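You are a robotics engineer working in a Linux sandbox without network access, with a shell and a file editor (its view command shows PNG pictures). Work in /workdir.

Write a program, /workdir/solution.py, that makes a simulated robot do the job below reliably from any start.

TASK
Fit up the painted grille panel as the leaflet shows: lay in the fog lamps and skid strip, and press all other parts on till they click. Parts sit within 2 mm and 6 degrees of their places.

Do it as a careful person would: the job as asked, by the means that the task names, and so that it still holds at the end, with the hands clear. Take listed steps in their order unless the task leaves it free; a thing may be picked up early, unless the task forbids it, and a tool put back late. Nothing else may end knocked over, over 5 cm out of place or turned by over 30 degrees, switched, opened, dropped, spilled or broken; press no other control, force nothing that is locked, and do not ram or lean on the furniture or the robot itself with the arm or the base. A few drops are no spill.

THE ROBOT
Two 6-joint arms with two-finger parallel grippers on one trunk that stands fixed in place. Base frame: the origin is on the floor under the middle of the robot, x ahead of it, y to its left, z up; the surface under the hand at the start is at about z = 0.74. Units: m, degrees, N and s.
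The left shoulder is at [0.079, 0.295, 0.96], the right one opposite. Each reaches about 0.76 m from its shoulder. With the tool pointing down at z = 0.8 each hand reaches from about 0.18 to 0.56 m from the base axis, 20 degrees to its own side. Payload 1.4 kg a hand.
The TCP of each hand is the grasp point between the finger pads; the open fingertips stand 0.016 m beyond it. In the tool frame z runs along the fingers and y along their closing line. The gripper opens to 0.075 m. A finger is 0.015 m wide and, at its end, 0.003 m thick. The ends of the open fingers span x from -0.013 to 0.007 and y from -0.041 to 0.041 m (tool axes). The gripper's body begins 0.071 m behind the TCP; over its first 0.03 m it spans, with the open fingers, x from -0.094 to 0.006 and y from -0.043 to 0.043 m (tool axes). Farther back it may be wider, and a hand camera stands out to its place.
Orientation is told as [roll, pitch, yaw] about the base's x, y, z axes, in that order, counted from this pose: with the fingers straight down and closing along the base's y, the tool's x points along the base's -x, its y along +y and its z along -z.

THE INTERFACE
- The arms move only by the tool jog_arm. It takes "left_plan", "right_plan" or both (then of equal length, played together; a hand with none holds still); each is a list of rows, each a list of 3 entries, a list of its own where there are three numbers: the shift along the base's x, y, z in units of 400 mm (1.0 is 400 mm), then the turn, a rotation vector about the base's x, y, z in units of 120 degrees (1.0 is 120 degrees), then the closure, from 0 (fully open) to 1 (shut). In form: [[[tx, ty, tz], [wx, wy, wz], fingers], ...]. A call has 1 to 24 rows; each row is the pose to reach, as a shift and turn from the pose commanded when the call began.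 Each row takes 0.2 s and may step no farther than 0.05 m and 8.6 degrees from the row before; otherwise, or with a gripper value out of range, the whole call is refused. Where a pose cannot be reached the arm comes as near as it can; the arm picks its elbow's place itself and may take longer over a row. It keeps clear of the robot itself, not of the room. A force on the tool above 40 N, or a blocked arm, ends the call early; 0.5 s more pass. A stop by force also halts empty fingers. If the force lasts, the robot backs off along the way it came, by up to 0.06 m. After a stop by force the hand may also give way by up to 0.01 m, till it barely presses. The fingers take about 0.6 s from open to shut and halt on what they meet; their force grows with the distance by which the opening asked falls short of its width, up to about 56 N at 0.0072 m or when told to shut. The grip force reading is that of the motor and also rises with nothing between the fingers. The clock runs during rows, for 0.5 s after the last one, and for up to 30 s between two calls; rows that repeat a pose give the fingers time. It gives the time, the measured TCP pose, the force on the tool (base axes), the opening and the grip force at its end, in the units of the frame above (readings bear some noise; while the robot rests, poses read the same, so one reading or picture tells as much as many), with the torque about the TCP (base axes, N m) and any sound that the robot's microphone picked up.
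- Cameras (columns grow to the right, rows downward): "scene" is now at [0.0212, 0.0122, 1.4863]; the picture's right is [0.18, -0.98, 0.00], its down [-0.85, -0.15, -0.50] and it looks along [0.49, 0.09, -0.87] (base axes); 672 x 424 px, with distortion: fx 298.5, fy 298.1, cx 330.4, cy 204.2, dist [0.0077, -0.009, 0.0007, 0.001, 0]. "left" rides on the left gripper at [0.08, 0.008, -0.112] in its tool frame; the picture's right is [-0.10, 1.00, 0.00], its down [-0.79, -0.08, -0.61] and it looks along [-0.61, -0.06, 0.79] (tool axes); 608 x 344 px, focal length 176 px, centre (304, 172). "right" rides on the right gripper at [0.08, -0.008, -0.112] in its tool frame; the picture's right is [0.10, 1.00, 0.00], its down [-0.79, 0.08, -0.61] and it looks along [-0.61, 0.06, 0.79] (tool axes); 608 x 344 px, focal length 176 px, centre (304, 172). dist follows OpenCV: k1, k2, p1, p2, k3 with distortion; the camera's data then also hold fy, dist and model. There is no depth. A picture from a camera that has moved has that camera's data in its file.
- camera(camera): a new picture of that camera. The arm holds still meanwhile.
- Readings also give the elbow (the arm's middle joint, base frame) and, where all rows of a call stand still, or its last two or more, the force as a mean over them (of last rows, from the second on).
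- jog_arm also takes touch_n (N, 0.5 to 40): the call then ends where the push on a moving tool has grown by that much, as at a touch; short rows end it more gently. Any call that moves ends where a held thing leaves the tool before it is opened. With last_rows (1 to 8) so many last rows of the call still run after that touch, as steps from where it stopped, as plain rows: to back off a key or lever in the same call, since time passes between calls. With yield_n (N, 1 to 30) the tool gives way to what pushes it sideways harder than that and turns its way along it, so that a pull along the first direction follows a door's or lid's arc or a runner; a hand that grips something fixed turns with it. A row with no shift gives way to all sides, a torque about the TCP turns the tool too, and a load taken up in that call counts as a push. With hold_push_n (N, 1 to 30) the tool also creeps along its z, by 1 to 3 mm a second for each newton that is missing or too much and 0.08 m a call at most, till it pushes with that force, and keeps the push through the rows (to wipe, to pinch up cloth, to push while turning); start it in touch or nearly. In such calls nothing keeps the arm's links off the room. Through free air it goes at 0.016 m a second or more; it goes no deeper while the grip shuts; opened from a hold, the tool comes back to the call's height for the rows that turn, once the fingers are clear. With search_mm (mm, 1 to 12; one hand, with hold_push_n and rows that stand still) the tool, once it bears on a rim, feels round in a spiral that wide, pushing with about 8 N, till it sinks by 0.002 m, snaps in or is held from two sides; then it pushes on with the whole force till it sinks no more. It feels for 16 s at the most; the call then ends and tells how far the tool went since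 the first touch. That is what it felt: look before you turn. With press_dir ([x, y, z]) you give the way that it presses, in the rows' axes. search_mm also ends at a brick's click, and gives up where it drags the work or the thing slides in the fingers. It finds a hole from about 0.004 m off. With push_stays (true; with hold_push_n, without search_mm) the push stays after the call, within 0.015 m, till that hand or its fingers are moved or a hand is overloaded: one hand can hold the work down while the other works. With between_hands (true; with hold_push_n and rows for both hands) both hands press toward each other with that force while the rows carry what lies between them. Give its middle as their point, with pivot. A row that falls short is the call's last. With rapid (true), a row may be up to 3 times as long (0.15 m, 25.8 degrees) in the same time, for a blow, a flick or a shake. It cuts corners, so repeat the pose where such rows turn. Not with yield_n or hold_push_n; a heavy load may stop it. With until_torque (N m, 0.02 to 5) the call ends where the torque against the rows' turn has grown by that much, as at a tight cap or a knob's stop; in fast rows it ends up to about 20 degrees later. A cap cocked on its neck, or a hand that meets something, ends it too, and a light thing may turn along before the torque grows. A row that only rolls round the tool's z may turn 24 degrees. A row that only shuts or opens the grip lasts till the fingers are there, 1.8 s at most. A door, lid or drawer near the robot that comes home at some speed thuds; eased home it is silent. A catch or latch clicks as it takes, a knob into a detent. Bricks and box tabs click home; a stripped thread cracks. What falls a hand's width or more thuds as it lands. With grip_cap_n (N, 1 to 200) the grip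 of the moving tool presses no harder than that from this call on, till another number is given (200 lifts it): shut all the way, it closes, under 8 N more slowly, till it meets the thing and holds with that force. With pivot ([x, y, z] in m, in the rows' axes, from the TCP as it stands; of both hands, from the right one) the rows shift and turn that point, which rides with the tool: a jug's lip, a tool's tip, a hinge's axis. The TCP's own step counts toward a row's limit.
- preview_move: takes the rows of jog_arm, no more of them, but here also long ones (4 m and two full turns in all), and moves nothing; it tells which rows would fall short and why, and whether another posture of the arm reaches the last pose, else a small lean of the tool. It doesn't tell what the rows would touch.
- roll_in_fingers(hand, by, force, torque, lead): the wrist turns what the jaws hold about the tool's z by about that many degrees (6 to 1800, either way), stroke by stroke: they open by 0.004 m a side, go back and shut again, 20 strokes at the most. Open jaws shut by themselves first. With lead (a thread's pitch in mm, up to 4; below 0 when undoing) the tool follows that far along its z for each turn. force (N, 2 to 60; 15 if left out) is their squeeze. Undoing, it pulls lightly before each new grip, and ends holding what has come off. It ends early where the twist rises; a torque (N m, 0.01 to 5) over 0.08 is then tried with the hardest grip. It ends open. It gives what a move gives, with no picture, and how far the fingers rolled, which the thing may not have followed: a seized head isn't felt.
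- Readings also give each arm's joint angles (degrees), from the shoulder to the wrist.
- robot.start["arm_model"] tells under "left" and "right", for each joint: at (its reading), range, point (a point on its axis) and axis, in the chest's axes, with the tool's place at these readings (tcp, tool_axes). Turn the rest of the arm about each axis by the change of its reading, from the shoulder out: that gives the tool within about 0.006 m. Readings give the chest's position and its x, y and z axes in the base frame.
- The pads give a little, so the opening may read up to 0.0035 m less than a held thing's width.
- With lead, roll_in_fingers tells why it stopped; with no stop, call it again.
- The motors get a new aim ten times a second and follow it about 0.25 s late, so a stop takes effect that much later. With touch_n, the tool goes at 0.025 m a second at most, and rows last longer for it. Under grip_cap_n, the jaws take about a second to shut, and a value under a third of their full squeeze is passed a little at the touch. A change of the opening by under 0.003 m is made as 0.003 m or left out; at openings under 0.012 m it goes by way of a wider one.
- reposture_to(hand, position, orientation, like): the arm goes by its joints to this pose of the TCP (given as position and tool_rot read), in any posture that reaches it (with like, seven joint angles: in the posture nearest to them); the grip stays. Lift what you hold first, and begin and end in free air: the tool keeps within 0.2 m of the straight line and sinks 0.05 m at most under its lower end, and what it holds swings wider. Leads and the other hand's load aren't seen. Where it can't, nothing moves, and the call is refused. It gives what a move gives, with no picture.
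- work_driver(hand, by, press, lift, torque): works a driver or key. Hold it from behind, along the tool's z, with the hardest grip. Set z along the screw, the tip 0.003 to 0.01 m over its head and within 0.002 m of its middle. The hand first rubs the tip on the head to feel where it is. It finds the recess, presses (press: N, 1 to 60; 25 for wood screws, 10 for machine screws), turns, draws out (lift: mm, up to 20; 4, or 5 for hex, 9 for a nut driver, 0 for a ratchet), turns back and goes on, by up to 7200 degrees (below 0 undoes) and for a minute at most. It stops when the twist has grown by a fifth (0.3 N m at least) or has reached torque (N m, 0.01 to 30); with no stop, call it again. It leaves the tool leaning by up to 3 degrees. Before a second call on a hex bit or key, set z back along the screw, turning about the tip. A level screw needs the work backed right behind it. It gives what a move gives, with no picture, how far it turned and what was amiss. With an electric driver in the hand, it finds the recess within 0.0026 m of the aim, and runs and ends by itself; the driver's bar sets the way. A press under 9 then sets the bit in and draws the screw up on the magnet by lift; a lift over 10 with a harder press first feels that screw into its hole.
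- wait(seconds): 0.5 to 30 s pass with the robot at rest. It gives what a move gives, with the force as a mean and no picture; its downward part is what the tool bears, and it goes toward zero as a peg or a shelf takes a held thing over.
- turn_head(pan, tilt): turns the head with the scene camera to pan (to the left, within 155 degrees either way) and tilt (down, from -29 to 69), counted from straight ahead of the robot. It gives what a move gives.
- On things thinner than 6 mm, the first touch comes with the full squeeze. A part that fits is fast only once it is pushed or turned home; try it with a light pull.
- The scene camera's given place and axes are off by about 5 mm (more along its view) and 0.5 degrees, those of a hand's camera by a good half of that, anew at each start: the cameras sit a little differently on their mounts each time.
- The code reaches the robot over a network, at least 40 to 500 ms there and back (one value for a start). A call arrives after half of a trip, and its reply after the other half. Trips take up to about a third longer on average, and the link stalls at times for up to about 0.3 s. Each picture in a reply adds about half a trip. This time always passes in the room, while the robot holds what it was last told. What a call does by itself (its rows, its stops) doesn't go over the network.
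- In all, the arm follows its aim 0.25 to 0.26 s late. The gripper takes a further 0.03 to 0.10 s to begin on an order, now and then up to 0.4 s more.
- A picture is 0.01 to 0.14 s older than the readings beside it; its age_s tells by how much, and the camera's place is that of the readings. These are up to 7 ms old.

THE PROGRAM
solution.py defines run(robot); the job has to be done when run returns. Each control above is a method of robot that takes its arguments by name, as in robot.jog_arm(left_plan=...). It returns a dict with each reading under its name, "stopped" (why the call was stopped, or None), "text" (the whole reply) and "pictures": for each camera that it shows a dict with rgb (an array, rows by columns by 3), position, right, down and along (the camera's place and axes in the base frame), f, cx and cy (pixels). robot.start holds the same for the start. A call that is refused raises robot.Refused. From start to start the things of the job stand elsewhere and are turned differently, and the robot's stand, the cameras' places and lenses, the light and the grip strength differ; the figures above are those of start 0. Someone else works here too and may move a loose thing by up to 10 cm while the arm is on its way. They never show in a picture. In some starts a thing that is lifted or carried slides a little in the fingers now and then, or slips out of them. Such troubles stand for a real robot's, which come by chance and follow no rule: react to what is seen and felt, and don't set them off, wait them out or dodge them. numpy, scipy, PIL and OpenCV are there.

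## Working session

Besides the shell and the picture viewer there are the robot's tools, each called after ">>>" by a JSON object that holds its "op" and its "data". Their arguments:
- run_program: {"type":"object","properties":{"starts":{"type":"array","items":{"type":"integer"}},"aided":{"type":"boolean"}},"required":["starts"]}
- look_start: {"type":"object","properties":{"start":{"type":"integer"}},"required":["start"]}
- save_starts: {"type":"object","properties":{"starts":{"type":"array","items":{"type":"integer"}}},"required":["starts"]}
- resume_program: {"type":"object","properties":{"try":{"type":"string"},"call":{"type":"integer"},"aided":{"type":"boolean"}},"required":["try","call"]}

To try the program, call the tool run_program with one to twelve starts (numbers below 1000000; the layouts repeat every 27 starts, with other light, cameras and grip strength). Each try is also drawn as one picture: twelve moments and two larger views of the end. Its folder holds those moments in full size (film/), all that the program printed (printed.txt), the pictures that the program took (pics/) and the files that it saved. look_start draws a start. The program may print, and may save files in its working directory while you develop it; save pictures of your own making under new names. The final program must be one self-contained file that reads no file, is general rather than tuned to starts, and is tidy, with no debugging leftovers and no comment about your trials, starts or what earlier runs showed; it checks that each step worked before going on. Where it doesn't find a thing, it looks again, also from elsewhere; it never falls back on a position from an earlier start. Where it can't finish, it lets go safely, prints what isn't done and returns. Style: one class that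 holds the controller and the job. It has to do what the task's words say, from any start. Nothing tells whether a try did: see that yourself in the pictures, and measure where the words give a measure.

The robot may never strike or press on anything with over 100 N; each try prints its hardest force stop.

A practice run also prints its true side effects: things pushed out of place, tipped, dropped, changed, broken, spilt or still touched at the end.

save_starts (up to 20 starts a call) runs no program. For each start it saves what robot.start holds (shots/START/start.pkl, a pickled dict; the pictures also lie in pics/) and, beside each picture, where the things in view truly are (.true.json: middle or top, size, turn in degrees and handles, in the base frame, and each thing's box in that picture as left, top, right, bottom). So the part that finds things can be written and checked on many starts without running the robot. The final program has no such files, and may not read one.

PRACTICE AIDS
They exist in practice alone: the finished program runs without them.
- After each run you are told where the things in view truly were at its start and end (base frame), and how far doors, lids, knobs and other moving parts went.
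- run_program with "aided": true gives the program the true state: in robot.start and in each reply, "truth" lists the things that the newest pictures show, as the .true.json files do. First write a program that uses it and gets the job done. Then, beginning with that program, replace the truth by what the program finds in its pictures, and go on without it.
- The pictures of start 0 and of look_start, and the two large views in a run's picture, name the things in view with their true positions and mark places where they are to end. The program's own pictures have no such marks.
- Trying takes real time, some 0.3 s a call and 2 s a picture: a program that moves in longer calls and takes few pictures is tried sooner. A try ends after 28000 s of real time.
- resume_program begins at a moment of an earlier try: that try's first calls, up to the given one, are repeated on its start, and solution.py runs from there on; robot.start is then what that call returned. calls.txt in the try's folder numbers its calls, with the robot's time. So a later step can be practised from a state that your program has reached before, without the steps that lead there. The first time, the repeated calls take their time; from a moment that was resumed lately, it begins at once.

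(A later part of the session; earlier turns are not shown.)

```bash
cd /workdir && cat src/b_shapes.py
```

```text
# Shapes are unions of convex solids of one colour each, given in millimetres.

WOOD, BLACK, BLUE, GREY, WHITE, CHROME = range(6)
PALETTE = np.array([[200, 150, 80], [25, 25, 28], [75, 145, 190], [145, 145, 148], [225, 225, 225], [140, 140, 140.0]])


def prism(outline, low, high):
    return np.array([(x, y, z) for x, y in outline for z in (low, high)], float)


def oblong(length, width, x=0.0, y=0.0, corner=0.0):
    angles = (np.arange(4)[:, None] + np.linspace(0, 1, 4 if corner else 1)) * np.pi / 2
    centres = np.array([[1, 1], [-1, 1], [-1, -1], [1, -1]]) * [length / 2 - corner, width / 2 - corner] + [x, y]
    return (centres[:, None] + corner * np.stack([np.cos(angles), np.sin(angles)], -1)).reshape(-1, 2)


def circle(diameter, x=0.0, y=0.0):
    angles = np.arange(24) * 15 * DEG
    return 0.5035 * diameter * np.stack([np.cos(angles), np.sin(angles)], -1) + [x, y]


def opening(outline, level=0.0):
    """A hole, as the dark patch that it makes in a face."""
    return prism(outline, level, level + 0.05), BLACK


def make_shape(traced, plain=()):
    """Face planes of all solids, and sample points along the edges of those that are traced in pictures."""
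    planes, samples, corners = [], [], []
    for index, (points, colour) in enumerate([*traced, *plain]):
        hull = ConvexHull(np.asarray(points) * MM)
        planes.append(np.unique(hull.equations.round(7), axis=0))
        corners.append(hull.points[hull.vertices])
        for face, side in np.argwhere(hull.neighbors > np.arange(len(hull.neighbors))[:, None]):
            normals = hull.equations[[face, hull.neighbors[face, side]], :3]
            first, last = hull.points[np.delete(hull.simplices[face], side)]
            if index < len(traced) and normals[0] @ normals[1] < 0.9999 and norm(last - first) > 0.3 * MM:
                count = int(np.ceil(norm(last - first) / (3 * MM)))
                step = (last - first) / count
                samples += [[*(first + (k + 0.5) * step), *step, *normals.ravel(), colour] for k in range(count)]
    samples, points = np.reshape(samples, (-1, 13)), np.vstack(corners)
    centre = (points.min(0) + points.max(0)) / 2
    return SimpleNamespace(planes=np.vstack(planes), starts=np.cumsum([0] + [len(p) for p in planes[:-1]]),
                           colours=np.array([colour for _, colour in [*traced, *plain]]), solids=corners,
                           corners=points, centre=centre, radius=norm(points - centre).max(),
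                           points=samples[:, :3], steps=samples[:, 3:6], faces=samples[:, 6:12].reshape(-1, 2, 3),
                           paint=samples[:, 12].astype(int))


def make_finger(sections, side):
    """Each section: z, back x, front x, inner y and outer y, counted from the gripping face."""
    rings = [[(back, side * inner, z), (front, side * inner, z),
              (front, side * outer, z), (back, side * (inner + 1), z)]
             for z, back, front, inner, outer in sections]
    pieces = [(a + b, BLACK) for a, b in zip(rings, rings[1:])]
    return make_shape(pieces[:-1], pieces[-1:])


FINGER_SECTIONS = [(16.9, -5, 5.9, 0.15, 2.7), (5, -15.9, 6.3, 0.15, 4.5), (-10.8, -29.9, 6.5, 1, 7.2),
                   (-46.3, -58.9, 6.3, 2.6, 22.3), (-66, -72, 6.3, 3, 30)]
FINGERS = {side: make_finger(FINGER_SECTIONS, side) for side in (1, -1)}
PALM = make_shape([], [(prism(oblong(104, 104, -42), -170, -62), BLACK)])

PANEL_OUTLINE = [(-206, -105), (206, -105), (240, -20), (240, 97), (232, 105), (-232, 105), (-240, 97), (-240, -20)]
PANEL_HOLES = [[(-83.9, -21.85), (83.9, -21.85), (137.3, 93.3), (-137.3, 93.3)], oblong(300.8, 24.8, 0, -82),
               circle(48.4, -186, 6), circle(48.4, 186, 6), oblong(62.2, 10, -188, 72), oblong(62.2, 10, 188, 72),
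               circle(17.3, -124, -30), circle(17.3, 124, -30), oblong(36.3, 16.4, -60, -44),
               oblong(20.2, 16.4, 0, -44), circle(22.4, 60, -44)]
RIM_LEVEL = -0.7  # the rounded rims show a little below the panel's top
PANEL_CLAMPS = [(prism(oblong(length, width, x, 110), -34, top), GREY)
                for x in (-175, 175) for length, width, top in ((50, 20, -22), (32, 20, 3), (10, 10, 9))]
PANEL = make_shape([opening(hole, RIM_LEVEL) for hole in PANEL_HOLES],
                   [(prism(PANEL_OUTLINE, -34, RIM_LEVEL), BLUE)] + PANEL_CLAMPS)


def round_solid(*levels):
    """A turned body from (diameter, height) pairs."""
    return np.array([(x, y, z) for diameter, z in levels for x, y in circle(diameter)])


def make_ring():
    points = round_solid((57, 0), (57, 17.5), (43, 17.5), (43, 14), (48.5, 0)).reshape(5, -1, 3)
    return make_shape([(points[:, [k - 1, k]].reshape(-1, 3), BLACK) for k in range(points.shape[1])])


def make_slat(length):
    top = np.vstack([prism(oblong(length, 11), 12, 12.5), prism(oblong(length - 3, 8), 13, 14)])
    return make_shape([(top, CHROME)], [(prism(oblong(length - 0.1, 10.9), 0, 12), WOOD)])


def make_plug(stub, sunk, head, height):
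    """A painted cap on a stub. Its wall mirrors what is round it."""
    return make_shape([(prism(circle(stub), 0, sunk), BLACK),
                       (round_solid((head - 1, height - 1.8), (head - 4, height)), BLUE)],
                      [(prism(circle(head - 1.1), sunk, height - 1.8), WOOD)])


def make_kind(name, shape, seats, width, sunk, stub, length=0, clicks=True, spots=(0,), tilts=(0,), falls=(), leans=()):
    """A kind of part. Its origin is the middle of its underside, and x runs along it.

    seats: the places of its origin on the panel; width: across the jaws; sunk: how much of it the fingers must
    leave free; stub: how far it goes in; length: none for round parts; spots: where along x it may be pressed;
    tilts: the ways it lies on the table, turned about x; falls: the same once it has been knocked over;
    leans: how it may lean about x as it goes in, if it can't be held upright.
    """
    return SimpleNamespace(name=name, shape=shape, seats=[shift(*np.multiply(seat, MM)) for seat in seats],
                           width=width * MM, sunk=sunk * MM, stub=stub * MM, length=length * MM,
                           clicks=clicks, spots=np.multiply(spots, MM), height=shape.corners[:, 2].max(),
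                           tilts=np.multiply(tilts, DEG), falls=np.multiply(falls, DEG),
                           leans=turn("x", np.append(0, np.outer(leans, [DEG, -DEG]))),
                           turns=turn("z", np.arange(0, 360, 180 if length else 15) * DEG))


RIVET_PLACES = (-120, -40, 40, 120)
SLATS = [make_kind(name + " chrome slat", make_slat(162 + 26 * k), [(0, 28 * k - 6, -2)], 12, 4, 7, 162 + 26 * k,
                   spots=range(-60, 61, 15), leans=range(12, 29, 4))
         for k, name in enumerate(["shortest", "short", "long", "longest"])]
FOG_LAMP = make_kind("fog lamp", make_shape(
    [(prism(circle(48), 0, 27), BLACK)],
    [(prism(circle(42), 27, 27.5), CHROME), (round_solid((31, 28), (24, 36)), WHITE)]),
    [(-186, 6, -16), (186, 6, -16)], 48, 16, 16, clicks=False)
LAMP_RING = make_kind("lamp ring", make_ring(), [(-186, 6, 0), (186, 6, 0)], 57, 3, 12)
RUNNING_LAMP = make_kind("running lamp", make_shape(
    [(prism(oblong(61, 9), 0, 8), BLACK), (prism(oblong(72, 16, corner=4), 7.5, 16), BLACK),
     (prism(oblong(68, 12, corner=3), 16, 19), WHITE)]), [(-188, 72, -8), (188, 72, -8)], 16, 8, 8, 72, falls=(78,))
SENSOR = make_kind("parking sensor", make_plug(16.4, 12, 21.6, 21), [(-124, -30, -12), (124, -30, -12)], 22, 12, 12,
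                   falls=(77, 180))
TOWING_COVER = make_kind("towing eye cover", make_plug(21.4, 8, 30.6, 17), [(60, -44, -8)], 31, 8, 8)
FRONT_CAMERA = make_kind("front camera", make_shape(
    [(prism(oblong(19.6, 15.4), 0, 11), BLACK), (prism(oblong(26, 22, corner=2), 11, 21.2), GREY)],
    [(round_solid((13, 21), (13, 24), (4, 27)), CHROME)]),
    [(0, -44, -11)], 22, 11, 11, 26, tilts=(90, 73.5), falls=(0, 158))
RADAR_COVER = make_kind("radar cover", make_shape(
    [(prism(oblong(35.4, 15.4), 0, 8), BLACK), (prism(oblong(45.6, 23.4, corner=3), 8.3, 15), BLACK),
     (np.vstack([prism(oblong(44, 22, corner=3), 15, 15.3), prism(oblong(40, 18), 15, 17)]), CHROME)]),
    [(-60, -44, -8)], 24, 8, 8, 46)
SKID_STRIP = make_kind("skid strip", make_shape(
    [(prism(oblong(300, 24), 0, 12), GREY)] + [opening(circle(7.5, x), 12) for x in RIVET_PLACES]),
    [(0, -82, -3)], 24, 3, 3, 300, clicks=False)
RIVET = make_kind("push rivet", make_shape(
    [(round_solid((4.6, 0), (6.3, 1), (6.3, 20)), BLACK),
     (round_solid((15.7, 19.3), (15.7, 25.3), (12.5, 27), (7, 28)), BLACK)]),
    [(x, -82, -10.5) for x in RIVET_PLACES], 16, 19, 19.5, tilts=(75,), falls=(180,))
LEAFLET = [*SLATS[::-1], FOG_LAMP, LAMP_RING, RUNNING_LAMP, SENSOR, TOWING_COVER, FRONT_CAMERA, RADAR_COVER,
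           SKID_STRIP, RIVET]
BLOCK = make_kind("block", make_shape([(prism(oblong(94, 94), 0, 23), WOOD)]), [], 94, 0, 0, 94)  # with a margin
```

```bash
cd /workdir && cat src/c_vision.py && cat dev/ed.py
```

```text
# Pictures. A body is a shape with its pose.

SCENE_SIGMA = [4 * MM, 4 * MM, 8 * MM, 0.4 * DEG, 0.4 * DEG, 0.4 * DEG]


def read_picture(data):
    pose = shift(*data["position"])
    left, _, right = np.linalg.svd(np.array([data["right"], data["down"], data["along"]], float).T)
    pose[:3, :3] = left @ right
    return SimpleNamespace(rgb=np.asarray(data["rgb"], np.float32), pose=pose,
                           focal=np.array([data["f"], data.get("fy", data["f"])], float),
                           middle=np.array([data["cx"], data["cy"]]) - 0.5,
                           lens=np.array(data.get("dist", np.zeros(5)), float))


def project(picture, points):
    """Pixels of points in the camera's frame."""
    flat = points[..., :2] / np.maximum(points[..., 2:], MM)
    if picture.lens.any():
        k1, k2, p1, p2, k3 = picture.lens
        square = np.minimum((flat**2).sum(-1, keepdims=True), 3)
        flat = flat * (1 + square * (k1 + square * (k2 + square * k3)) + 2 * flat @ [[p2], [p1]]) + square * [p2, p1]
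    return flat * picture.focal + picture.middle


def in_frame(picture, pixels, margin=3):
    return ((pixels > margin) & (pixels < np.array(picture.rgb.shape[1::-1]) - 1 - margin)).all(-1)


def sample(image, pixels):
    """Values of an image at a two-dimensional array of pixels."""
    return cv2.remap(image, pixels.astype(np.float32), None, cv2.INTER_LINEAR, borderMode=cv2.BORDER_REPLICATE)


def unit(vectors):
    return vectors / (norm(vectors)[..., None] + 1e-12)


def moved(pose, bodies):
    return [(shape, pose @ own) for shape, own in bodies]


def cast(bodies, rays):
    """Distance and colour of what unit rays from the origin meet first."""
    distance, colour = np.full(len(rays), np.inf), np.full(len(rays), WOOD)
    for shape, pose in bodies:
        near = np.flatnonzero(norm(np.cross(rays, apply(pose, shape.centre))) < shape.radius)
        if len(near):
            normals = shape.planes[:, :3] @ pose[:3, :3].T
            slope = rays[near] @ normals.T + 1e-12
            reach = (normals @ pose[:3, 3] - shape.planes[:, 3]) / slope
            enter = np.maximum.reduceat(np.where(slope < 0, reach, 0), shape.starts, 1)
            enter[enter >= np.minimum.reduceat(np.where(slope > 0, reach, np.inf), shape.starts, 1)] = np.inf
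            nearer = enter.min(1) < distance[near]
            distance[near[nearer]] = enter.min(1)[nearer]
            colour[near[nearer]] = shape.colours[enter.argmin(1)[nearer]]
    return distance, colour


def outline(picture, bodies, others):
    """Points on the visible outlines of bodies in the camera's frame, with the colour step across each."""
    found = []
    for shape, pose in bodies:
        facing = (shape.faces * (inverse(pose)[:3, 3] - shape.points)[:, None]).sum(-1)
        rim = facing[:, 0] * facing[:, 1] < 0
        found.append(np.column_stack([apply(pose, shape.points[rim]), shape.steps[rim] @ pose[:3, :3].T,
                                      shape.faces[rim].sum(1) @ pose[:3, :3].T, shape.paint[rim]]))
    found = np.vstack(found)
    found = found[(found[:, 2] > 0.02) & in_frame(picture, project(picture, found[:, :3]))]
    points, steps, paint = found[:, :3], found[:, 3:6], found[:, 9].astype(int)
    outward = unit(np.cross(points, steps))
    outward *= np.sign((outward * found[:, 6:9]).sum(1))[:, None]
    along = project(picture, points + steps / 2) - project(picture, points - steps / 2)
    across = unit(along[:, ::-1] * [1, -1])
    scale = ((project(picture, points + 1e-5 * outward) - project(picture, points)) * across).sum(1) / 1e-5
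    rays = unit(points + np.array([-2, 0.02, 1.5])[:, None, None] * outward / (np.abs(scale)[:, None] + 1e-6))
    distance, colour = (a.reshape(3, -1) for a in cast(bodies + others, rays.reshape(-1, 3)))
    seen = (distance > norm(points) - [[0.02], [0.0005], [0.02]]).all(0) & (colour[1:] != paint).all(0)
    return SimpleNamespace(points=points[seen], across=(across * np.sign(scale)[:, None])[seen],
                           contrast=unit(PALETTE[colour[2]] - PALETTE[paint])[seen],
                           weight=np.minimum(norm(along) / 3, 1)[seen])


def search(picture, belief, place, edges):
    """The state, among those the belief allows, that lays the outline best on the picture."""
    root = root_of(belief)
    every = slice(None, None, 1 + len(edges.points) // 250)
    points, across = edges.points[every], edges.across[every]
    contrast, weight = edges.contrast[every], edges.weight[every]
    pixels = project(picture, apply(place(np.vstack([belief.mean, belief.mean + 0.01 * root.T])), points))
    ways, sizes, _ = np.linalg.svd((pixels[1:] - pixels[0]).reshape(len(root), -1) / 0.01, full_matrices=False)
    spread = norm(sizes) / np.sqrt(len(points))
    basis = (root @ ways[:, :6]).T
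    random = np.random.default_rng(0)
    guesses = np.vstack([np.zeros(6), random.normal(size=(1500, 6)) * random.uniform(0.5, 1.6, (1500, 1))])
    best, scatter = guesses[:1], 1.0
    while scatter * spread > 0.6:
        reach = np.clip(0.4 * scatter * spread, 1, 6)
        image = cv2.GaussianBlur(picture.rgb, (0, 0), 0.6 * reach)
        pixels = project(picture, apply(place(belief.mean + guesses @ basis), points))
        step = ((sample(image, pixels + reach * across) - sample(image, pixels - reach * across)) * contrast).sum(-1)
        score = 60 * np.tanh(step / 50) @ weight / weight.sum() - 0.5 * (guesses**2).sum(1)
        best = guesses[np.argsort(-score)[:20]]
        scatter *= 0.7
        jitter = random.normal(size=(500, 6))
        jitter *= np.minimum(0.4 * scatter * sizes[0] / (sizes[:6] + 1e-9), 0.5 * scatter**0.5)
        guesses = np.vstack([best, np.repeat(best, 25, 0) + jitter])
    return belief.mean + best[0] @ basis


def trace(picture, belief, place, bodies, others):
    """Fits the outline of bodies to a picture.

    place(states) gives the pose of the bodies' common frame in the camera's; others, in the camera's frame, may
    hide them. Returns the new belief, with the share and the length of the outline that was found.
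    """
    def edges_at(state):
        pose = place(state)
        edges = outline(picture, moved(pose, bodies), others)
        edges.points = apply(inverse(pose), edges.points)
        return edges

    def misfit(states):
        return ((project(picture, apply(place(states), edges.points)) - targets) * edges.across).sum(-1)

    unseen = SimpleNamespace(mean=belief.mean, cov=belief.cov, surprise=0.0, share=0.0, length=0.0)
    edges = edges_at(belief.mean)
    if edges.weight.sum() < 4 or len(edges.points) < 6:
        return unseen
    state = search(picture, belief, place, edges)
    image = cv2.GaussianBlur(picture.rgb, (0, 0), 0.7)
    for reach in (3, 2, 1.5):
        edges = edges_at(state)
        if edges.weight.sum() < 4:
            return unseen
        pixels = project(picture, apply(place(state), edges.points))
        offsets = np.arange(-reach - 1, reach + 1.1, 0.5)
        profile = (sample(image, pixels + offsets[:, None, None] * edges.across) * edges.contrast).sum(-1)
        slope = profile[2:] - profile[:-2]
        peaks = np.where((slope[1:-1] >= slope[2:]) & (slope[1:-1] > slope[:-2]), slope[1:-1], 0)
        index, column = (peaks / (1 + (offsets[2:-2, None] / reach) ** 2)).argmax(0), np.arange(len(pixels))
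        before, peak, after = (slope[index + k, column] for k in range(3))
        fine = np.clip(0.25 * (after - before) / np.maximum(2 * peak - before - after, 1e-6), -0.25, 0.25)
        targets = pixels + (offsets[index + 2] + fine)[:, None] * edges.across
        weight = edges.weight * np.clip((peaks[index, column] - 4) / 8, 1e-6, 1)
        sigma = 0.3 * np.sqrt((1 + weight.sum() / 60) / weight)
        fit = adjust(belief, misfit, sigma, state, outlier=0.6 * reach, shared=0.2)
        state = fit.mean
    fit.length = weight @ (np.abs(misfit(state)) < 1)
    fit.share = fit.length / edges.weight.sum()
    return fit


def top_view(picture, image, xs, ys, z):
    """An image of the picture, laid out on a level grid with x along its rows."""
    grid = np.stack(np.broadcast_arrays(xs[:, None], ys[None], z), -1)
    return sample(image, project(picture, apply(inverse(picture.pose), grid)))


def find_panel(picture):
    """Pose of the panel in the room, with x to the right and y away from the robot, and the camera's error."""
    cell = 4 * MM
    xs, ys = np.arange(0.05, 0.95, cell), np.arange(-0.7, 0.7, cell)
    view = top_view(picture, picture.rgb, xs, ys, PANEL_Z)
    blueness = np.clip(4 * (view[..., 2] - view[..., 0]) / (view.mean(-1) + 20), -1, 1)
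    patches = [(np.multiply(PANEL_OUTLINE, [1.06, 1.12]), -1), (PANEL_OUTLINE, 1)] + [(h, -0.5) for h in PANEL_HOLES]
    matches = []
    for yaw in np.arange(-120, -59, 1.5) * DEG:
        template = np.zeros((111, 151), np.float32)
        for patch, value in patches:
            cells = np.dot(patch, turn("z", yaw)[:2, :2].T) * MM / cell + [55, 75]
            cv2.fillPoly(template, [np.int32(16 * cells[:, ::-1])], value, shift=4)
        _, score, _, (column, row) = cv2.minMaxLoc(cv2.matchTemplate(blueness, template, cv2.TM_CCORR))
        matches.append((score, shift(xs[row + 55], ys[column + 75], PANEL_Z) @ turn("z", yaw)))
    rough = max(matches, key=lambda match: match[0])[1]
    belief = new_belief([*SCENE_SIGMA, 8 * MM, 8 * MM, 0, 0, 0, 2 * DEG])
    fit = trace(picture, belief, lambda s: inverse(picture.pose @ to_pose(s[..., :6])) @ rough @ to_pose(s[..., 6:]),
                [(PANEL, shift())], [])
    if fit.share < 0.6:
        raise RuntimeError("the panel isn't in sight")
    return rough @ to_pose(fit.mean[6:]), to_pose(fit.mean[:6])
def edit(p,*pairs):
    p='/workdir/'+p; s=open(p).read()
    for a,b in pairs:
        assert s.count(a)==1,(a,s.count(a))
        s=s.replace(a,b)
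    open(p,'w').write(s)
def swap(p,first,after,new):
    p='/workdir/'+p; s=open(p).read(); a=s.index(first); b=s.index(after,a+1) if after else len(s)
    open(p,'w').write(s[:a]+new+s[b:])
```

```bash
cd /workdir && cat src/d_plan.py
```

```text
# Planning. The room is a map of heights; a plan is one carry, with one hand and one grip.

MAP_CELL, MAP_CORNER, MAP_SIZE = 1.5 * MM, np.array([0.0, -0.9]), (700, 1200)
MAP_POINTS = np.dstack([*(np.indices(MAP_SIZE).T * MAP_CELL + MAP_CORNER).T, np.full(MAP_SIZE, TABLE_Z)])
PLATFORM = make_shape([], [(prism(oblong(344, 896), 800, 875), BLACK)])
PLATFORM_LOW, PLATFORM_HIGH = np.array([-1, -0.44, 0.8]), np.array([0.166, 0.44, 0.875])
FINGER_LENGTH = FINGER_SECTIONS[0][0] * MM
PAD = np.array([0.5, 0, 13]) * MM
PADS_DOWN = FINGERS_DOWN @ shift(*-PAD)
WIDEST, LONGEST_REACH = 0.075, 0.76
HEADROOM = 4 * MM  # that the gripper's body keeps over everything but the bare table
STOPOVER_COST = 25


def finger_points(gap):
    """Points on the outside of both fingers, in the tool's frame."""
    sections = np.array(FINGER_SECTIONS)[::-1]
    levels = [16.9, 12, 5, -3, -11, -20, -32, -46, -66]
    back, front, inner, outer = (np.interp(levels, sections[:, 0], column) for column in sections.T[1:])
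    around = [(front, inner), (front, outer), ((front + back) / 2, 0.8 * outer), (back, inner + 2.5)]
    half = min(gap, WIDEST) / 2 / MM
    return np.vstack([np.column_stack([x, side * (y + half), levels]) for side in (1, -1) for x, y in around]) * MM


def fingertips(gap):
    return finger_points(gap)[::9]


def hand_points():
    """Points on the gripper's body, the wrist and the hand camera, in the tool's frame."""
    profile = [(6, -101), (6, -71), (-25, -71), (-55, -71), (-84, -44), (-100, -56), (-110, -72), (-104, -101)]
    body = [(x, y, z) for x, z in profile for y in np.linspace(-43, 43, 5)]
    wrist = prism(circle(70, -44)[::3], -135, -175)
    camera = prism([(x, y) for x in (-13, 0, 13) for y in (-16, 0, 16)], -22, 0)
    return np.vstack([body, wrist, apply(shift(80, 0, -112) @ turn("y", -38 * DEG), camera)]) * MM


HAND_POINTS = hand_points()
SIGHT_LINE = np.linspace([0.08, 0, -0.112], PAD, 13)[:-1]


def whole_hand(gap):
    return np.vstack([finger_points(gap), HAND_POINTS])


def backed_off(tool, height):
    """A tool pose raised in the plane of its fingers, so that slanting ones pass what lies beside them."""
    up = [0, 0, 1] - tool[2, 1] * tool[:3, 1]
    return shift(*up * height / up[2]) @ tool


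def platform_gap(points):
    return np.maximum(points - PLATFORM_HIGH, PLATFORM_LOW - points).max(-1).min(-1)


def map_cells(points):
    cells = np.clip((points[..., :2] - MAP_CORNER) / MAP_CELL + 0.5, 0, np.subtract(MAP_SIZE, 1)).astype(np.int32)
    return cells[..., 0], cells[..., 1]


def grown(mask, radius):
    return cv2.distanceTransform(np.uint8(~mask), cv2.DIST_L2, 3) * MAP_CELL <= radius


def make_room(bodies, ground, table, failures):
    """The heights of some bodies (fine), the same with the table and a margin (coarse), and the poses that failed."""
    heights = ground.copy()
    solids = [apply(pose, solid) for shape, pose in bodies for solid in shape.solids]
    for solid in sorted(solids, key=lambda corners: corners[:, 2].max()):
        cv2.fillConvexPoly(heights, cv2.convexHull(np.column_stack(map_cells(solid)[::-1])), solid[:, 2].max())
    coarse = np.maximum(cv2.dilate(heights, np.ones((17, 17), np.uint8)), TABLE_Z - HEADROOM)
    return SimpleNamespace(fine=heights, coarse=coarse, table=table, failures=failures,
                           random=np.random.default_rng(len(failures)))


def clearance(heights, points):
    return (points[..., 2] - heights[map_cells(points)]).min(-1)


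def lowest(pose, points):
    return apply(pose, points)[..., 2].min(-1)


def heading(vectors):
    return np.arctan2(vectors[..., 1], vectors[..., 0])


def reach_to(points):
    return np.min([norm(points[..., :2] - shoulder[:2, 3]) for shoulder in SHOULDER.values()], 0)


def lying(kind, x, y, yaw, tilt):
    """Pose of a part on the table, with its middle over x and y."""
    rest = turn("x", tilt) @ shift(z=-kind.height / 2)
    return shift(x, y, TABLE_Z - lowest(rest, kind.shape.corners)) @ turn("z", yaw) @ rest


def pose_costs(arm, room, tools, widths):
    """How awkward it is to bring the tool down into each of these poses; infinite where it cannot be done."""
    costs, widths = np.full(len(tools), np.inf), np.broadcast_to(widths, len(tools))
    chosen = np.flatnonzero(tools[:, 2, 2] < -0.45)
    for rise in (0.04, -0.012, 0):
        joints = joints_for(arm, shift(z=rise) @ tools[chosen])
        slack = np.minimum(joints - JOINT_LOW, JOINT_HIGH - joints) / DEG
        chosen, joints, slack = (values[slack.min(1) > 3] for values in (chosen, joints, slack))
    tools, read = tools[chosen], SHOULDER[arm.name] @ forward(joints)
    lean = np.arccos(np.minimum(-tools[:, 2, 2], 1)) / DEG
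    cost = (lean / 15) ** 2 + np.maximum(lean - 38, 0) + 120 * np.abs(tools[:, 2, 1])
    cost += (np.maximum(60 - joints[:, 2] / DEG, 0) / 7) ** 2 + 0.5 * np.maximum(10 - slack.min(1), 0)
    headroom = clearance(room.coarse, apply(tools, HAND_POINTS)) / MM
    cost += np.where(headroom < HEADROOM / MM, np.inf, np.maximum(15 - headroom, 0))
    cost += 12 * (clearance(room.fine, apply(tools, SIGHT_LINE)) < 3 * MM)
    cost += 15 * (clearance(room.coarse, apply(tools, SIGHT_LINE[:3])) < 0.022)
    for width in np.unique(widths[chosen]):
        same = widths[chosen] == width
        points = np.vstack([whole_hand(width + 10 * MM), SIGHT_LINE])
        gap = np.minimum(platform_gap(apply(tools[same], points)) + 3 * MM,
                         platform_gap(apply(read[same], points))) / MM
        cost[same] += np.interp(gap, [2, 9, 30], [110, 32, 0], left=np.inf)
        for spare, penalty in ((-2, 90), (2, 150), (7, 30), (13, 10), (22, 3)):
            points = apply(tools[same], finger_points(width + spare * MM))
            cost[same] += penalty * (clearance(room.fine, points) < 0.5 * MM)
        cost[same] += np.where(lowest(tools[same], fingertips(width)) < TABLE_Z + 0.5 * MM, np.inf, 0)
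    for name, failed in room.failures:
        alike = np.exp(-(norm((tools - failed)[:, :3, 0]) / 0.4) ** 2) * (norm((tools - failed)[:, :2, 3]) < 0.025)
        cost += 30 * (name == arm.name) * alike
    costs[chosen] = cost
    return costs


def best_pose(arms, costs, tools):
    """The hand and the pose of least cost, from a row of costs for each arm."""
    hand, index = np.unravel_index(np.argmin(costs), np.shape(costs))
    if np.isinf(costs[hand][index]):
        raise RuntimeError("neither hand can get there")
    return arms[hand], tools[index]


def plan_view(arms, room, spots, weights):
    """The hand and its pose whose camera shows the most of some spots on the table, from near and steeply above."""
    count, uniform = 1500, room.random.uniform
    tools = turn("z", uniform(-3, 3, count)) @ turn("y", uniform(-0.6, 0.3, count))
    tools = tools @ turn("x", uniform(-0.8, 0.8, count) ** 3) @ FINGERS_DOWN
    rays = unit(np.column_stack([uniform(-0.7, 0.7, count), uniform(-0.8, -0.3, count), np.ones(count)]))
    ahead = (tools @ arms[0].mount @ shift(*rays.T * uniform(0.15, 0.3, count)))[:, :3, 3]
    tools = shift(*(room.random.choice(spots, count, p=weights / weights.sum()) - ahead).T) @ tools
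    tools = tools[clearance(np.maximum(room.coarse, PANEL_Z), apply(tools, finger_points(WIDEST))) > 0.02]
    costs = np.array([pose_costs(arm, room, tools, arm.gap) + 30 * arm.parked for arm in arms])
    for hand, index in np.argwhere(np.isfinite(costs)):
        camera = tools[index] @ arms[hand].mount
        across, down, depth = apply(inverse(camera), spots).T
        lines = camera[:3, 3] - spots
        between = spots[:, None] + lines[:, None] * np.linspace(0.15, 0.9, 12)[:, None] ** 2
        shown = (np.abs(across) < 1.4 * depth) & (down > -0.9 * depth) & (down < -0.2 * depth)
        shown &= (clearance(room.fine, between) > 0) & (platform_gap(between) > 0.01)
        worth = np.clip(3 * unit(lines)[:, 2] - 1.7, 0, 1) * np.sqrt(0.17 / np.maximum(depth, 0.17))
        costs[hand, index] -= 300 * np.average(shown * worth, weights=weights)
    return best_pose(arms, costs, tools)


def plan_press(arms, room, part, opening):
    """The hand and its pose whose fingertips bear best on a part in its seat."""
    kind = part.kind
    hands = (turn("z", np.arange(0, 360, 15) * DEG)[:, None] @ turn("y", np.arange(-48, 13, 3) * DEG)).reshape(-1, 4, 4)
    hands = hands @ FINGERS_DOWN
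    hands = hands @ shift(np.clip(hands[:, 2, 0] / 0.1, -1, 1) * 5 * MM, 0, -FINGER_LENGTH)
    tools = (part.pose @ shift(kind.spots, 0, kind.height)[:, None] @ hands).reshape(-1, 4, 4)
    costs = []
    for arm in arms:
        softness = np.square(yielding(joints_for(arm, tools))[:, 2]) @ STIFFNESS / MM
        costs.append(pose_costs(arm, room, shift(z=5 * MM) @ tools, opening) + 3 * arm.parked
                     + 8 * np.maximum(softness - 5, 0) + np.repeat(np.abs(kind.spots) / 0.018, len(hands)) ** 3)
    return best_pose(arms, costs, tools)


def flat_grips(kind, tilt):
    """Tool poses in the part's frame, with the width between the jaws and a cost for each."""
    grips = []
    for across, width, cost in ((shift(), kind.width, 0), (turn("z", 90 * DEG), kind.length, 25 * (kind.length > 0.06)),
                                (turn("x", 90 * DEG), kind.height, 15), (turn("x", -90 * DEG), kind.height, 15)):
        for from_end in (0.025, 0.055, 0.085) if kind in SLATS else (kind.length / 2,):
            along = min(from_end - kind.length / 2, 0)
            for pitch in np.arange(-180, 180, 4) * DEG if 0 < width < WIDEST else ():
                hand = across @ turn("y", pitch) @ PADS_DOWN
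                level = kind.sunk + 2.5 * MM - lowest(hand, fingertips(0))
                if across[2, 2] < 0.5:
                    level = kind.height / 2
                elif tilt or abs(pitch) > 45 * DEG:
                    level = kind.sunk + min(5 * MM if tilt < np.pi else MM, 0.35 * (kind.height - kind.sunk))
                if tilt or hand[2, 2] < -0.45 and across[2, 2] > 0.5:
                    grips.append((shift(along, 0, level) @ hand, width, cost + (along / 0.03) ** 2))
    return [np.array(column) for column in zip(*grips)]


def leaning_hands(room, part, count):
    """Tool poses about the pads that mostly lean away from a shoulder, toward a part."""
    uniform = room.random.uniform
    bearings = room.random.choice([heading((part.pose - shoulder)[:, 3]) for shoulder in SHOULDER.values()], count)
    leans = uniform(max(4.7 * (reach_to(middle(part)) - part.kind.length / 2 - 0.58), -0.5), 1.05, count)
    rolls = uniform(-2.1, 2.1, count)
    return turn("z", bearings + uniform(-1.2, 1.2, count) ** 3) @ turn("y", -leans) @ turn("z", rolls) @ PADS_DOWN


def skew_grips(arms, room, part):
    """Grips that take a part by its edges. They only serve to fetch it from where no flat grip reaches."""
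    kind, uniform, count = part.kind, room.random.uniform, 50000
    hands = leaning_hands(room, part, count)
    facing, slant = heading(hands[..., 1]) - 90 * DEG, np.arcsin(np.abs(hands[:, 2, 1]))
    twist = ((facing - heading(part.pose[:, 0]) + 45 * DEG) % (90 * DEG) - 45 * DEG) * bool(kind.length or part.tilt)
    sides = turn("z", facing - twist)
    if kind.length > 0.1:
        hands, twist = turn("z", -twist) @ hands, 0
    x, y, z = apply(inverse(sides) @ part.pose, kind.shape.corners[ConvexHull(kind.shape.corners).vertices]).T
    walls = [y < y.min(0) + 1.6 * MM, y > y.max(0) - 1.6 * MM]
    foot, top = np.where(walls, z, 1).min(1).max(0), np.where(walls, z, 0).max(1).min(0)
    breadth = np.ptp(y, axis=0)
    widths = (breadth / np.cos(slant) + np.ptp(x, axis=0) * np.abs(twist) / 2).round(3)
    # The upper fingertip has to get below the top edge while the lower one stays above the table.
    tips = lowest(hands, fingertips(0))
    highest = top - breadth / 2 * np.tan(slant) - tips - 4 * MM
    level = np.maximum(np.minimum(highest - 3 * MM, (foot + top) / 2),
                       TABLE_Z + 0.5 * MM - tips + (widths / 2 + 3 * MM) * np.sin(slant))
    level += np.maximum(highest - level, 0) * uniform(0, 1, count)
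    leeway = np.maximum(np.ptp(x, axis=0) / 2 - 0.01, 0) * bool(kind.length)
    along = uniform(-1, 1, count) * (leeway + 0.01)
    tools = sides @ shift(np.average(x, 0, walls[0]) + along, y.min(0) + breadth / 2, level) @ inverse(sides) @ hands
    extra = 40 + (twist * max(kind.length, 0.03) / (2.5 * MM)) ** 2 + (along / 0.03) ** 2
    extra += (np.maximum(np.abs(along) - leeway, 0) / (1.3 * MM)) ** 2
    extra += np.where(widths > WIDEST - 8 * MM, np.inf, 2 * np.maximum((level - highest) / MM + 3.5, 0) ** 2)
    chosen = np.flatnonzero(extra < 400)
    costs = extra[chosen] + np.min([pose_costs(arm, room, tools[chosen], widths[chosen]) for arm in arms], 0)
    return [column[chosen[np.argsort(costs)[:10]]] for column in (inverse(part.pose) @ tools, widths, extra)]


def grip_costs(arms, room, grips, widths, poses, slant):
    """For each row of like poses of a part, each arm and each grip: the least cost, and the pose that has it.

    slant: how far the closing line of each grip may be from level, as a sine.
    """
    tools = poses[:, :, None] @ grips
    usable = np.abs(tools[..., 2, 1]) < slant
    costs = np.full((len(arms), *usable.shape), np.inf)
    costs[:, usable] = [pose_costs(arm, room, tools[usable], np.broadcast_to(widths, usable.shape)[usable])
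                        for arm in arms]
    costs = costs.swapaxes(0, 1)
    return costs.min(2), poses[np.arange(len(poses))[:, None, None], costs.argmin(2)]


def trouble_to_grip(arms, room, part, poses):
    """How awkward the best flat grip on a part is, for each of some poses of it."""
    costs = grip_costs(arms, room, *flat_grips(part.kind, part.tilt)[:2], poses[:, None] @ part.kind.turns, 0.05)[0]
    return np.minimum(costs.min((1, 2)), 200) + 1000 * np.maximum(reach_to(poses[:, :3, 3]) - 0.62, 0)


def ways_to_ease(arms, room, part):
    """Some shifts of a part, and how much easier each makes it to grip."""
    ways = turn("z", np.arange(120) * 3 * DEG)[:, :3, 0] * np.resize([0.018, 0.04, 0.07], (120, 1))
    trouble = trouble_to_grip(arms, room, part, shift(*np.vstack([ways, np.zeros(3)]).T) @ part.pose)
    return ways, trouble[-1] - trouble[:-1]


def ways_apart(block, parts):
    """Short shifts of the block, square to its sides, and how much room each makes for some parts."""
    ways = 0.037 * (block.pose @ turn("z", np.arange(4) * 90 * DEG))[:, :3, 0]
    return ways, 3 * ways @ sum(unit(middle(block) - middle(part)) for part in parts) / MM


def plan_shove(arms, room, part, ways, gains):
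    """A hand and the poses of its shut fingers that slide a thing along the best of some ways, if any is worth it.

    A ring is hooked from inside.
    """
    kind, uniform, count = part.kind, room.random.uniform, 40000
    aims, corners = unit(ways), apply(part.pose, kind.shape.corners)
    swept = apply(part.pose, kind.shape.points) + np.multiply.outer(np.linspace(0.2, 1, 5), ways)[:, :, None]
    gains = gains - 3000 * ((room.fine > 0) | ~room.table)[map_cells(swept)].mean((0, 2))
    if gains.max() <= 10:
        return None
    picks = room.random.choice(np.flatnonzero(gains > 10), count)
    backs = np.full(len(aims), -0.023) if kind is LAMP_RING else ((middle(part) - corners) @ aims.T).max(0)
    gaps, levels = uniform(0.011, 0.022, count), uniform(TABLE_Z + 6 * MM, corners[:, 2].max() - 3 * MM, count)
    places = middle(part) - aims[picks] * (backs[picks] + gaps)[:, None]
    starts = shift(*places.T[:2], levels) @ leaning_hands(room, part, count)
    touches = shift(*aims[picks].T * (gaps - 5 * MM)) @ starts
    routes = np.stack([starts, touches, shift(*ways[picks].T) @ touches], 1)
    # The fingers push best with their flat front, and low down.
    extra = 8 * norm(starts[:, :3, 0] - aims[picks]) + (2 * (levels - TABLE_Z) + gaps) / MM - gains[picks]
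    costs = extra + np.array([sum(pose_costs(arm, room, routes[:, k], 0.0) for k in (0, 2)) / 5 for arm in arms])
    around = make_room(bodies_of([part]), room.fine, room.table, []).fine
    for index in np.argsort(costs.min(0))[:np.isfinite(costs.min(0)).sum()]:
        fingers = apply(routes[index], finger_points(3 * MM))
        if min(clearance(around, fingers[0]), *clearance(room.fine, fingers)) > 0:
            return arms[costs[:, index].argmin()], routes[index]
    return None


def free_places(room, kind, tilt):
    """Some poses in which a part can be put down in between."""
    random = room.random
    x, y, yaw = random.uniform(0.23, 0.62, 4000), random.normal(0, 0.28, 4000), random.uniform(0, 7, 4000)
    poses = lying(kind, x, y, yaw, tilt)
    free = room.table & ~grown(room.fine > 0, 0.025)
    return poses[free[map_cells(apply(poses, kind.shape.points[::5]))].all(1)][:80]


def plan_carry(arms, room, part, seat, stopover=None):
    """The first carry of the easiest way to bring a part to a seat.

    stopover: whether the part is put down on the way; if this is left out, it is where that helps.
    A part that has been knocked over is first put down so that it comes to rest the right way up.
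    """
    kind, fallen = part.kind, bool(part.fallen and part.tilt)
    leans = shift(z=-lowest(kind.leans, kind.shape.corners)) @ kind.leans
    lift = shift(z=(5 if part.tilt else 3) * MM)
    grips, widths, extra = flat_grips(kind, part.tilt)
    seating, seated = grip_costs(arms, room, grips, widths,
                                 lift @ seat @ (kind.turns[:, None] @ leans).reshape(1, -1, 4, 4), 1)
    # The hand's camera should not see the panel edge-on.
    seating += 250 * np.maximum(0.3 - (seated @ grips)[..., 2, :3] @ unit(SIGHT_LINE[0] - PAD), 0)
    costs, poses = grip_costs(arms, room, grips, widths, part.pose @ kind.turns[None], 0.05)
    totals, ends = costs + extra + seating, inverse(lift) @ seated
    may_help = totals.min() > min(STOPOVER_COST + (seating + extra).min() + costs.min(), 80)
    if fallen or stopover or stopover is None and may_help:
        flat = len(grips)
        if (costs + extra).min() > 50:
            grips, widths, extra = map(np.concatenate, zip((grips, widths, extra), skew_grips(arms, room, part)))
        tilts = [part.tilt, *np.maximum(kind.tilts[:fallen], part.tilt - 80 * DEG)]
        places = np.vstack([[part.pose], *(free_places(room, kind, tilt) for tilt in tilts)])
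        costs, poses = grip_costs(arms, room, grips, widths, places[:, None] @ kind.turns,
                                  0.05 + (np.arange(len(grips)) >= flat))
        detour = STOPOVER_COST + 15 * (norm((places - seat)[:, :2, 3]) + norm((places - part.pose)[:, :2, 3]))
        detour += 100 * fallen * np.isclose(places[:, 2, 2], part.pose[2, 2])
        # What it costs to end a carry at the seat (row 0) or at a place, with all that is still to do from there.
        onward, ends = np.full(costs.shape, np.inf), poses.copy()
        onward[:1, :, :flat], ends[:1, :, :flat] = seating, inverse(lift) @ seated
        for _ in range(2):
            onward[1:] = (costs + (detour + (costs + extra + onward.min(0)).min((1, 2)))[:, None, None])[1:]
        totals = costs[0] + extra + onward
        totals[0] += 500 if fallen or stopover else 0
    goal, hand, grip = np.unravel_index(totals.argmin(), totals.shape)
    return SimpleNamespace(cost=totals.min(), reach=costs[0].min(), arm=arms[hand], part=part, grip=grips[grip],
                           width=widths[grip], approach=inverse(part.pose) @ poses[0, hand, grip] @ grips[grip],
                           end=ends[goal, hand, grip], seat=None if goal else seat)


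def plan_roll(arms, room, part, sense):
    """A carry that sets a slat down so far tipped about its length that it falls on its next face."""
    kind = part.kind
    grips, _, extra = flat_grips(kind, 0)
    grips = shift(z=4.5 * MM) @ np.vstack(kind.turns[:, None] @ grips)  # its edge has to reach the table first
    places = np.vstack([[part.pose], free_places(room, kind, sense * 60 * DEG)])
    costs = grip_costs(arms, room, grips, kind.height, places[:, None], 1)[0]
    totals = costs[0] + np.tile(extra, 2) + costs[1:]
    goal, hand, grip = np.unravel_index(totals.argmin(), totals.shape)
    return SimpleNamespace(cost=totals.min(), arm=arms[hand], part=part, grip=grips[grip], width=kind.height,
                           approach=grips[grip], end=places[1 + goal], seat=None)
```

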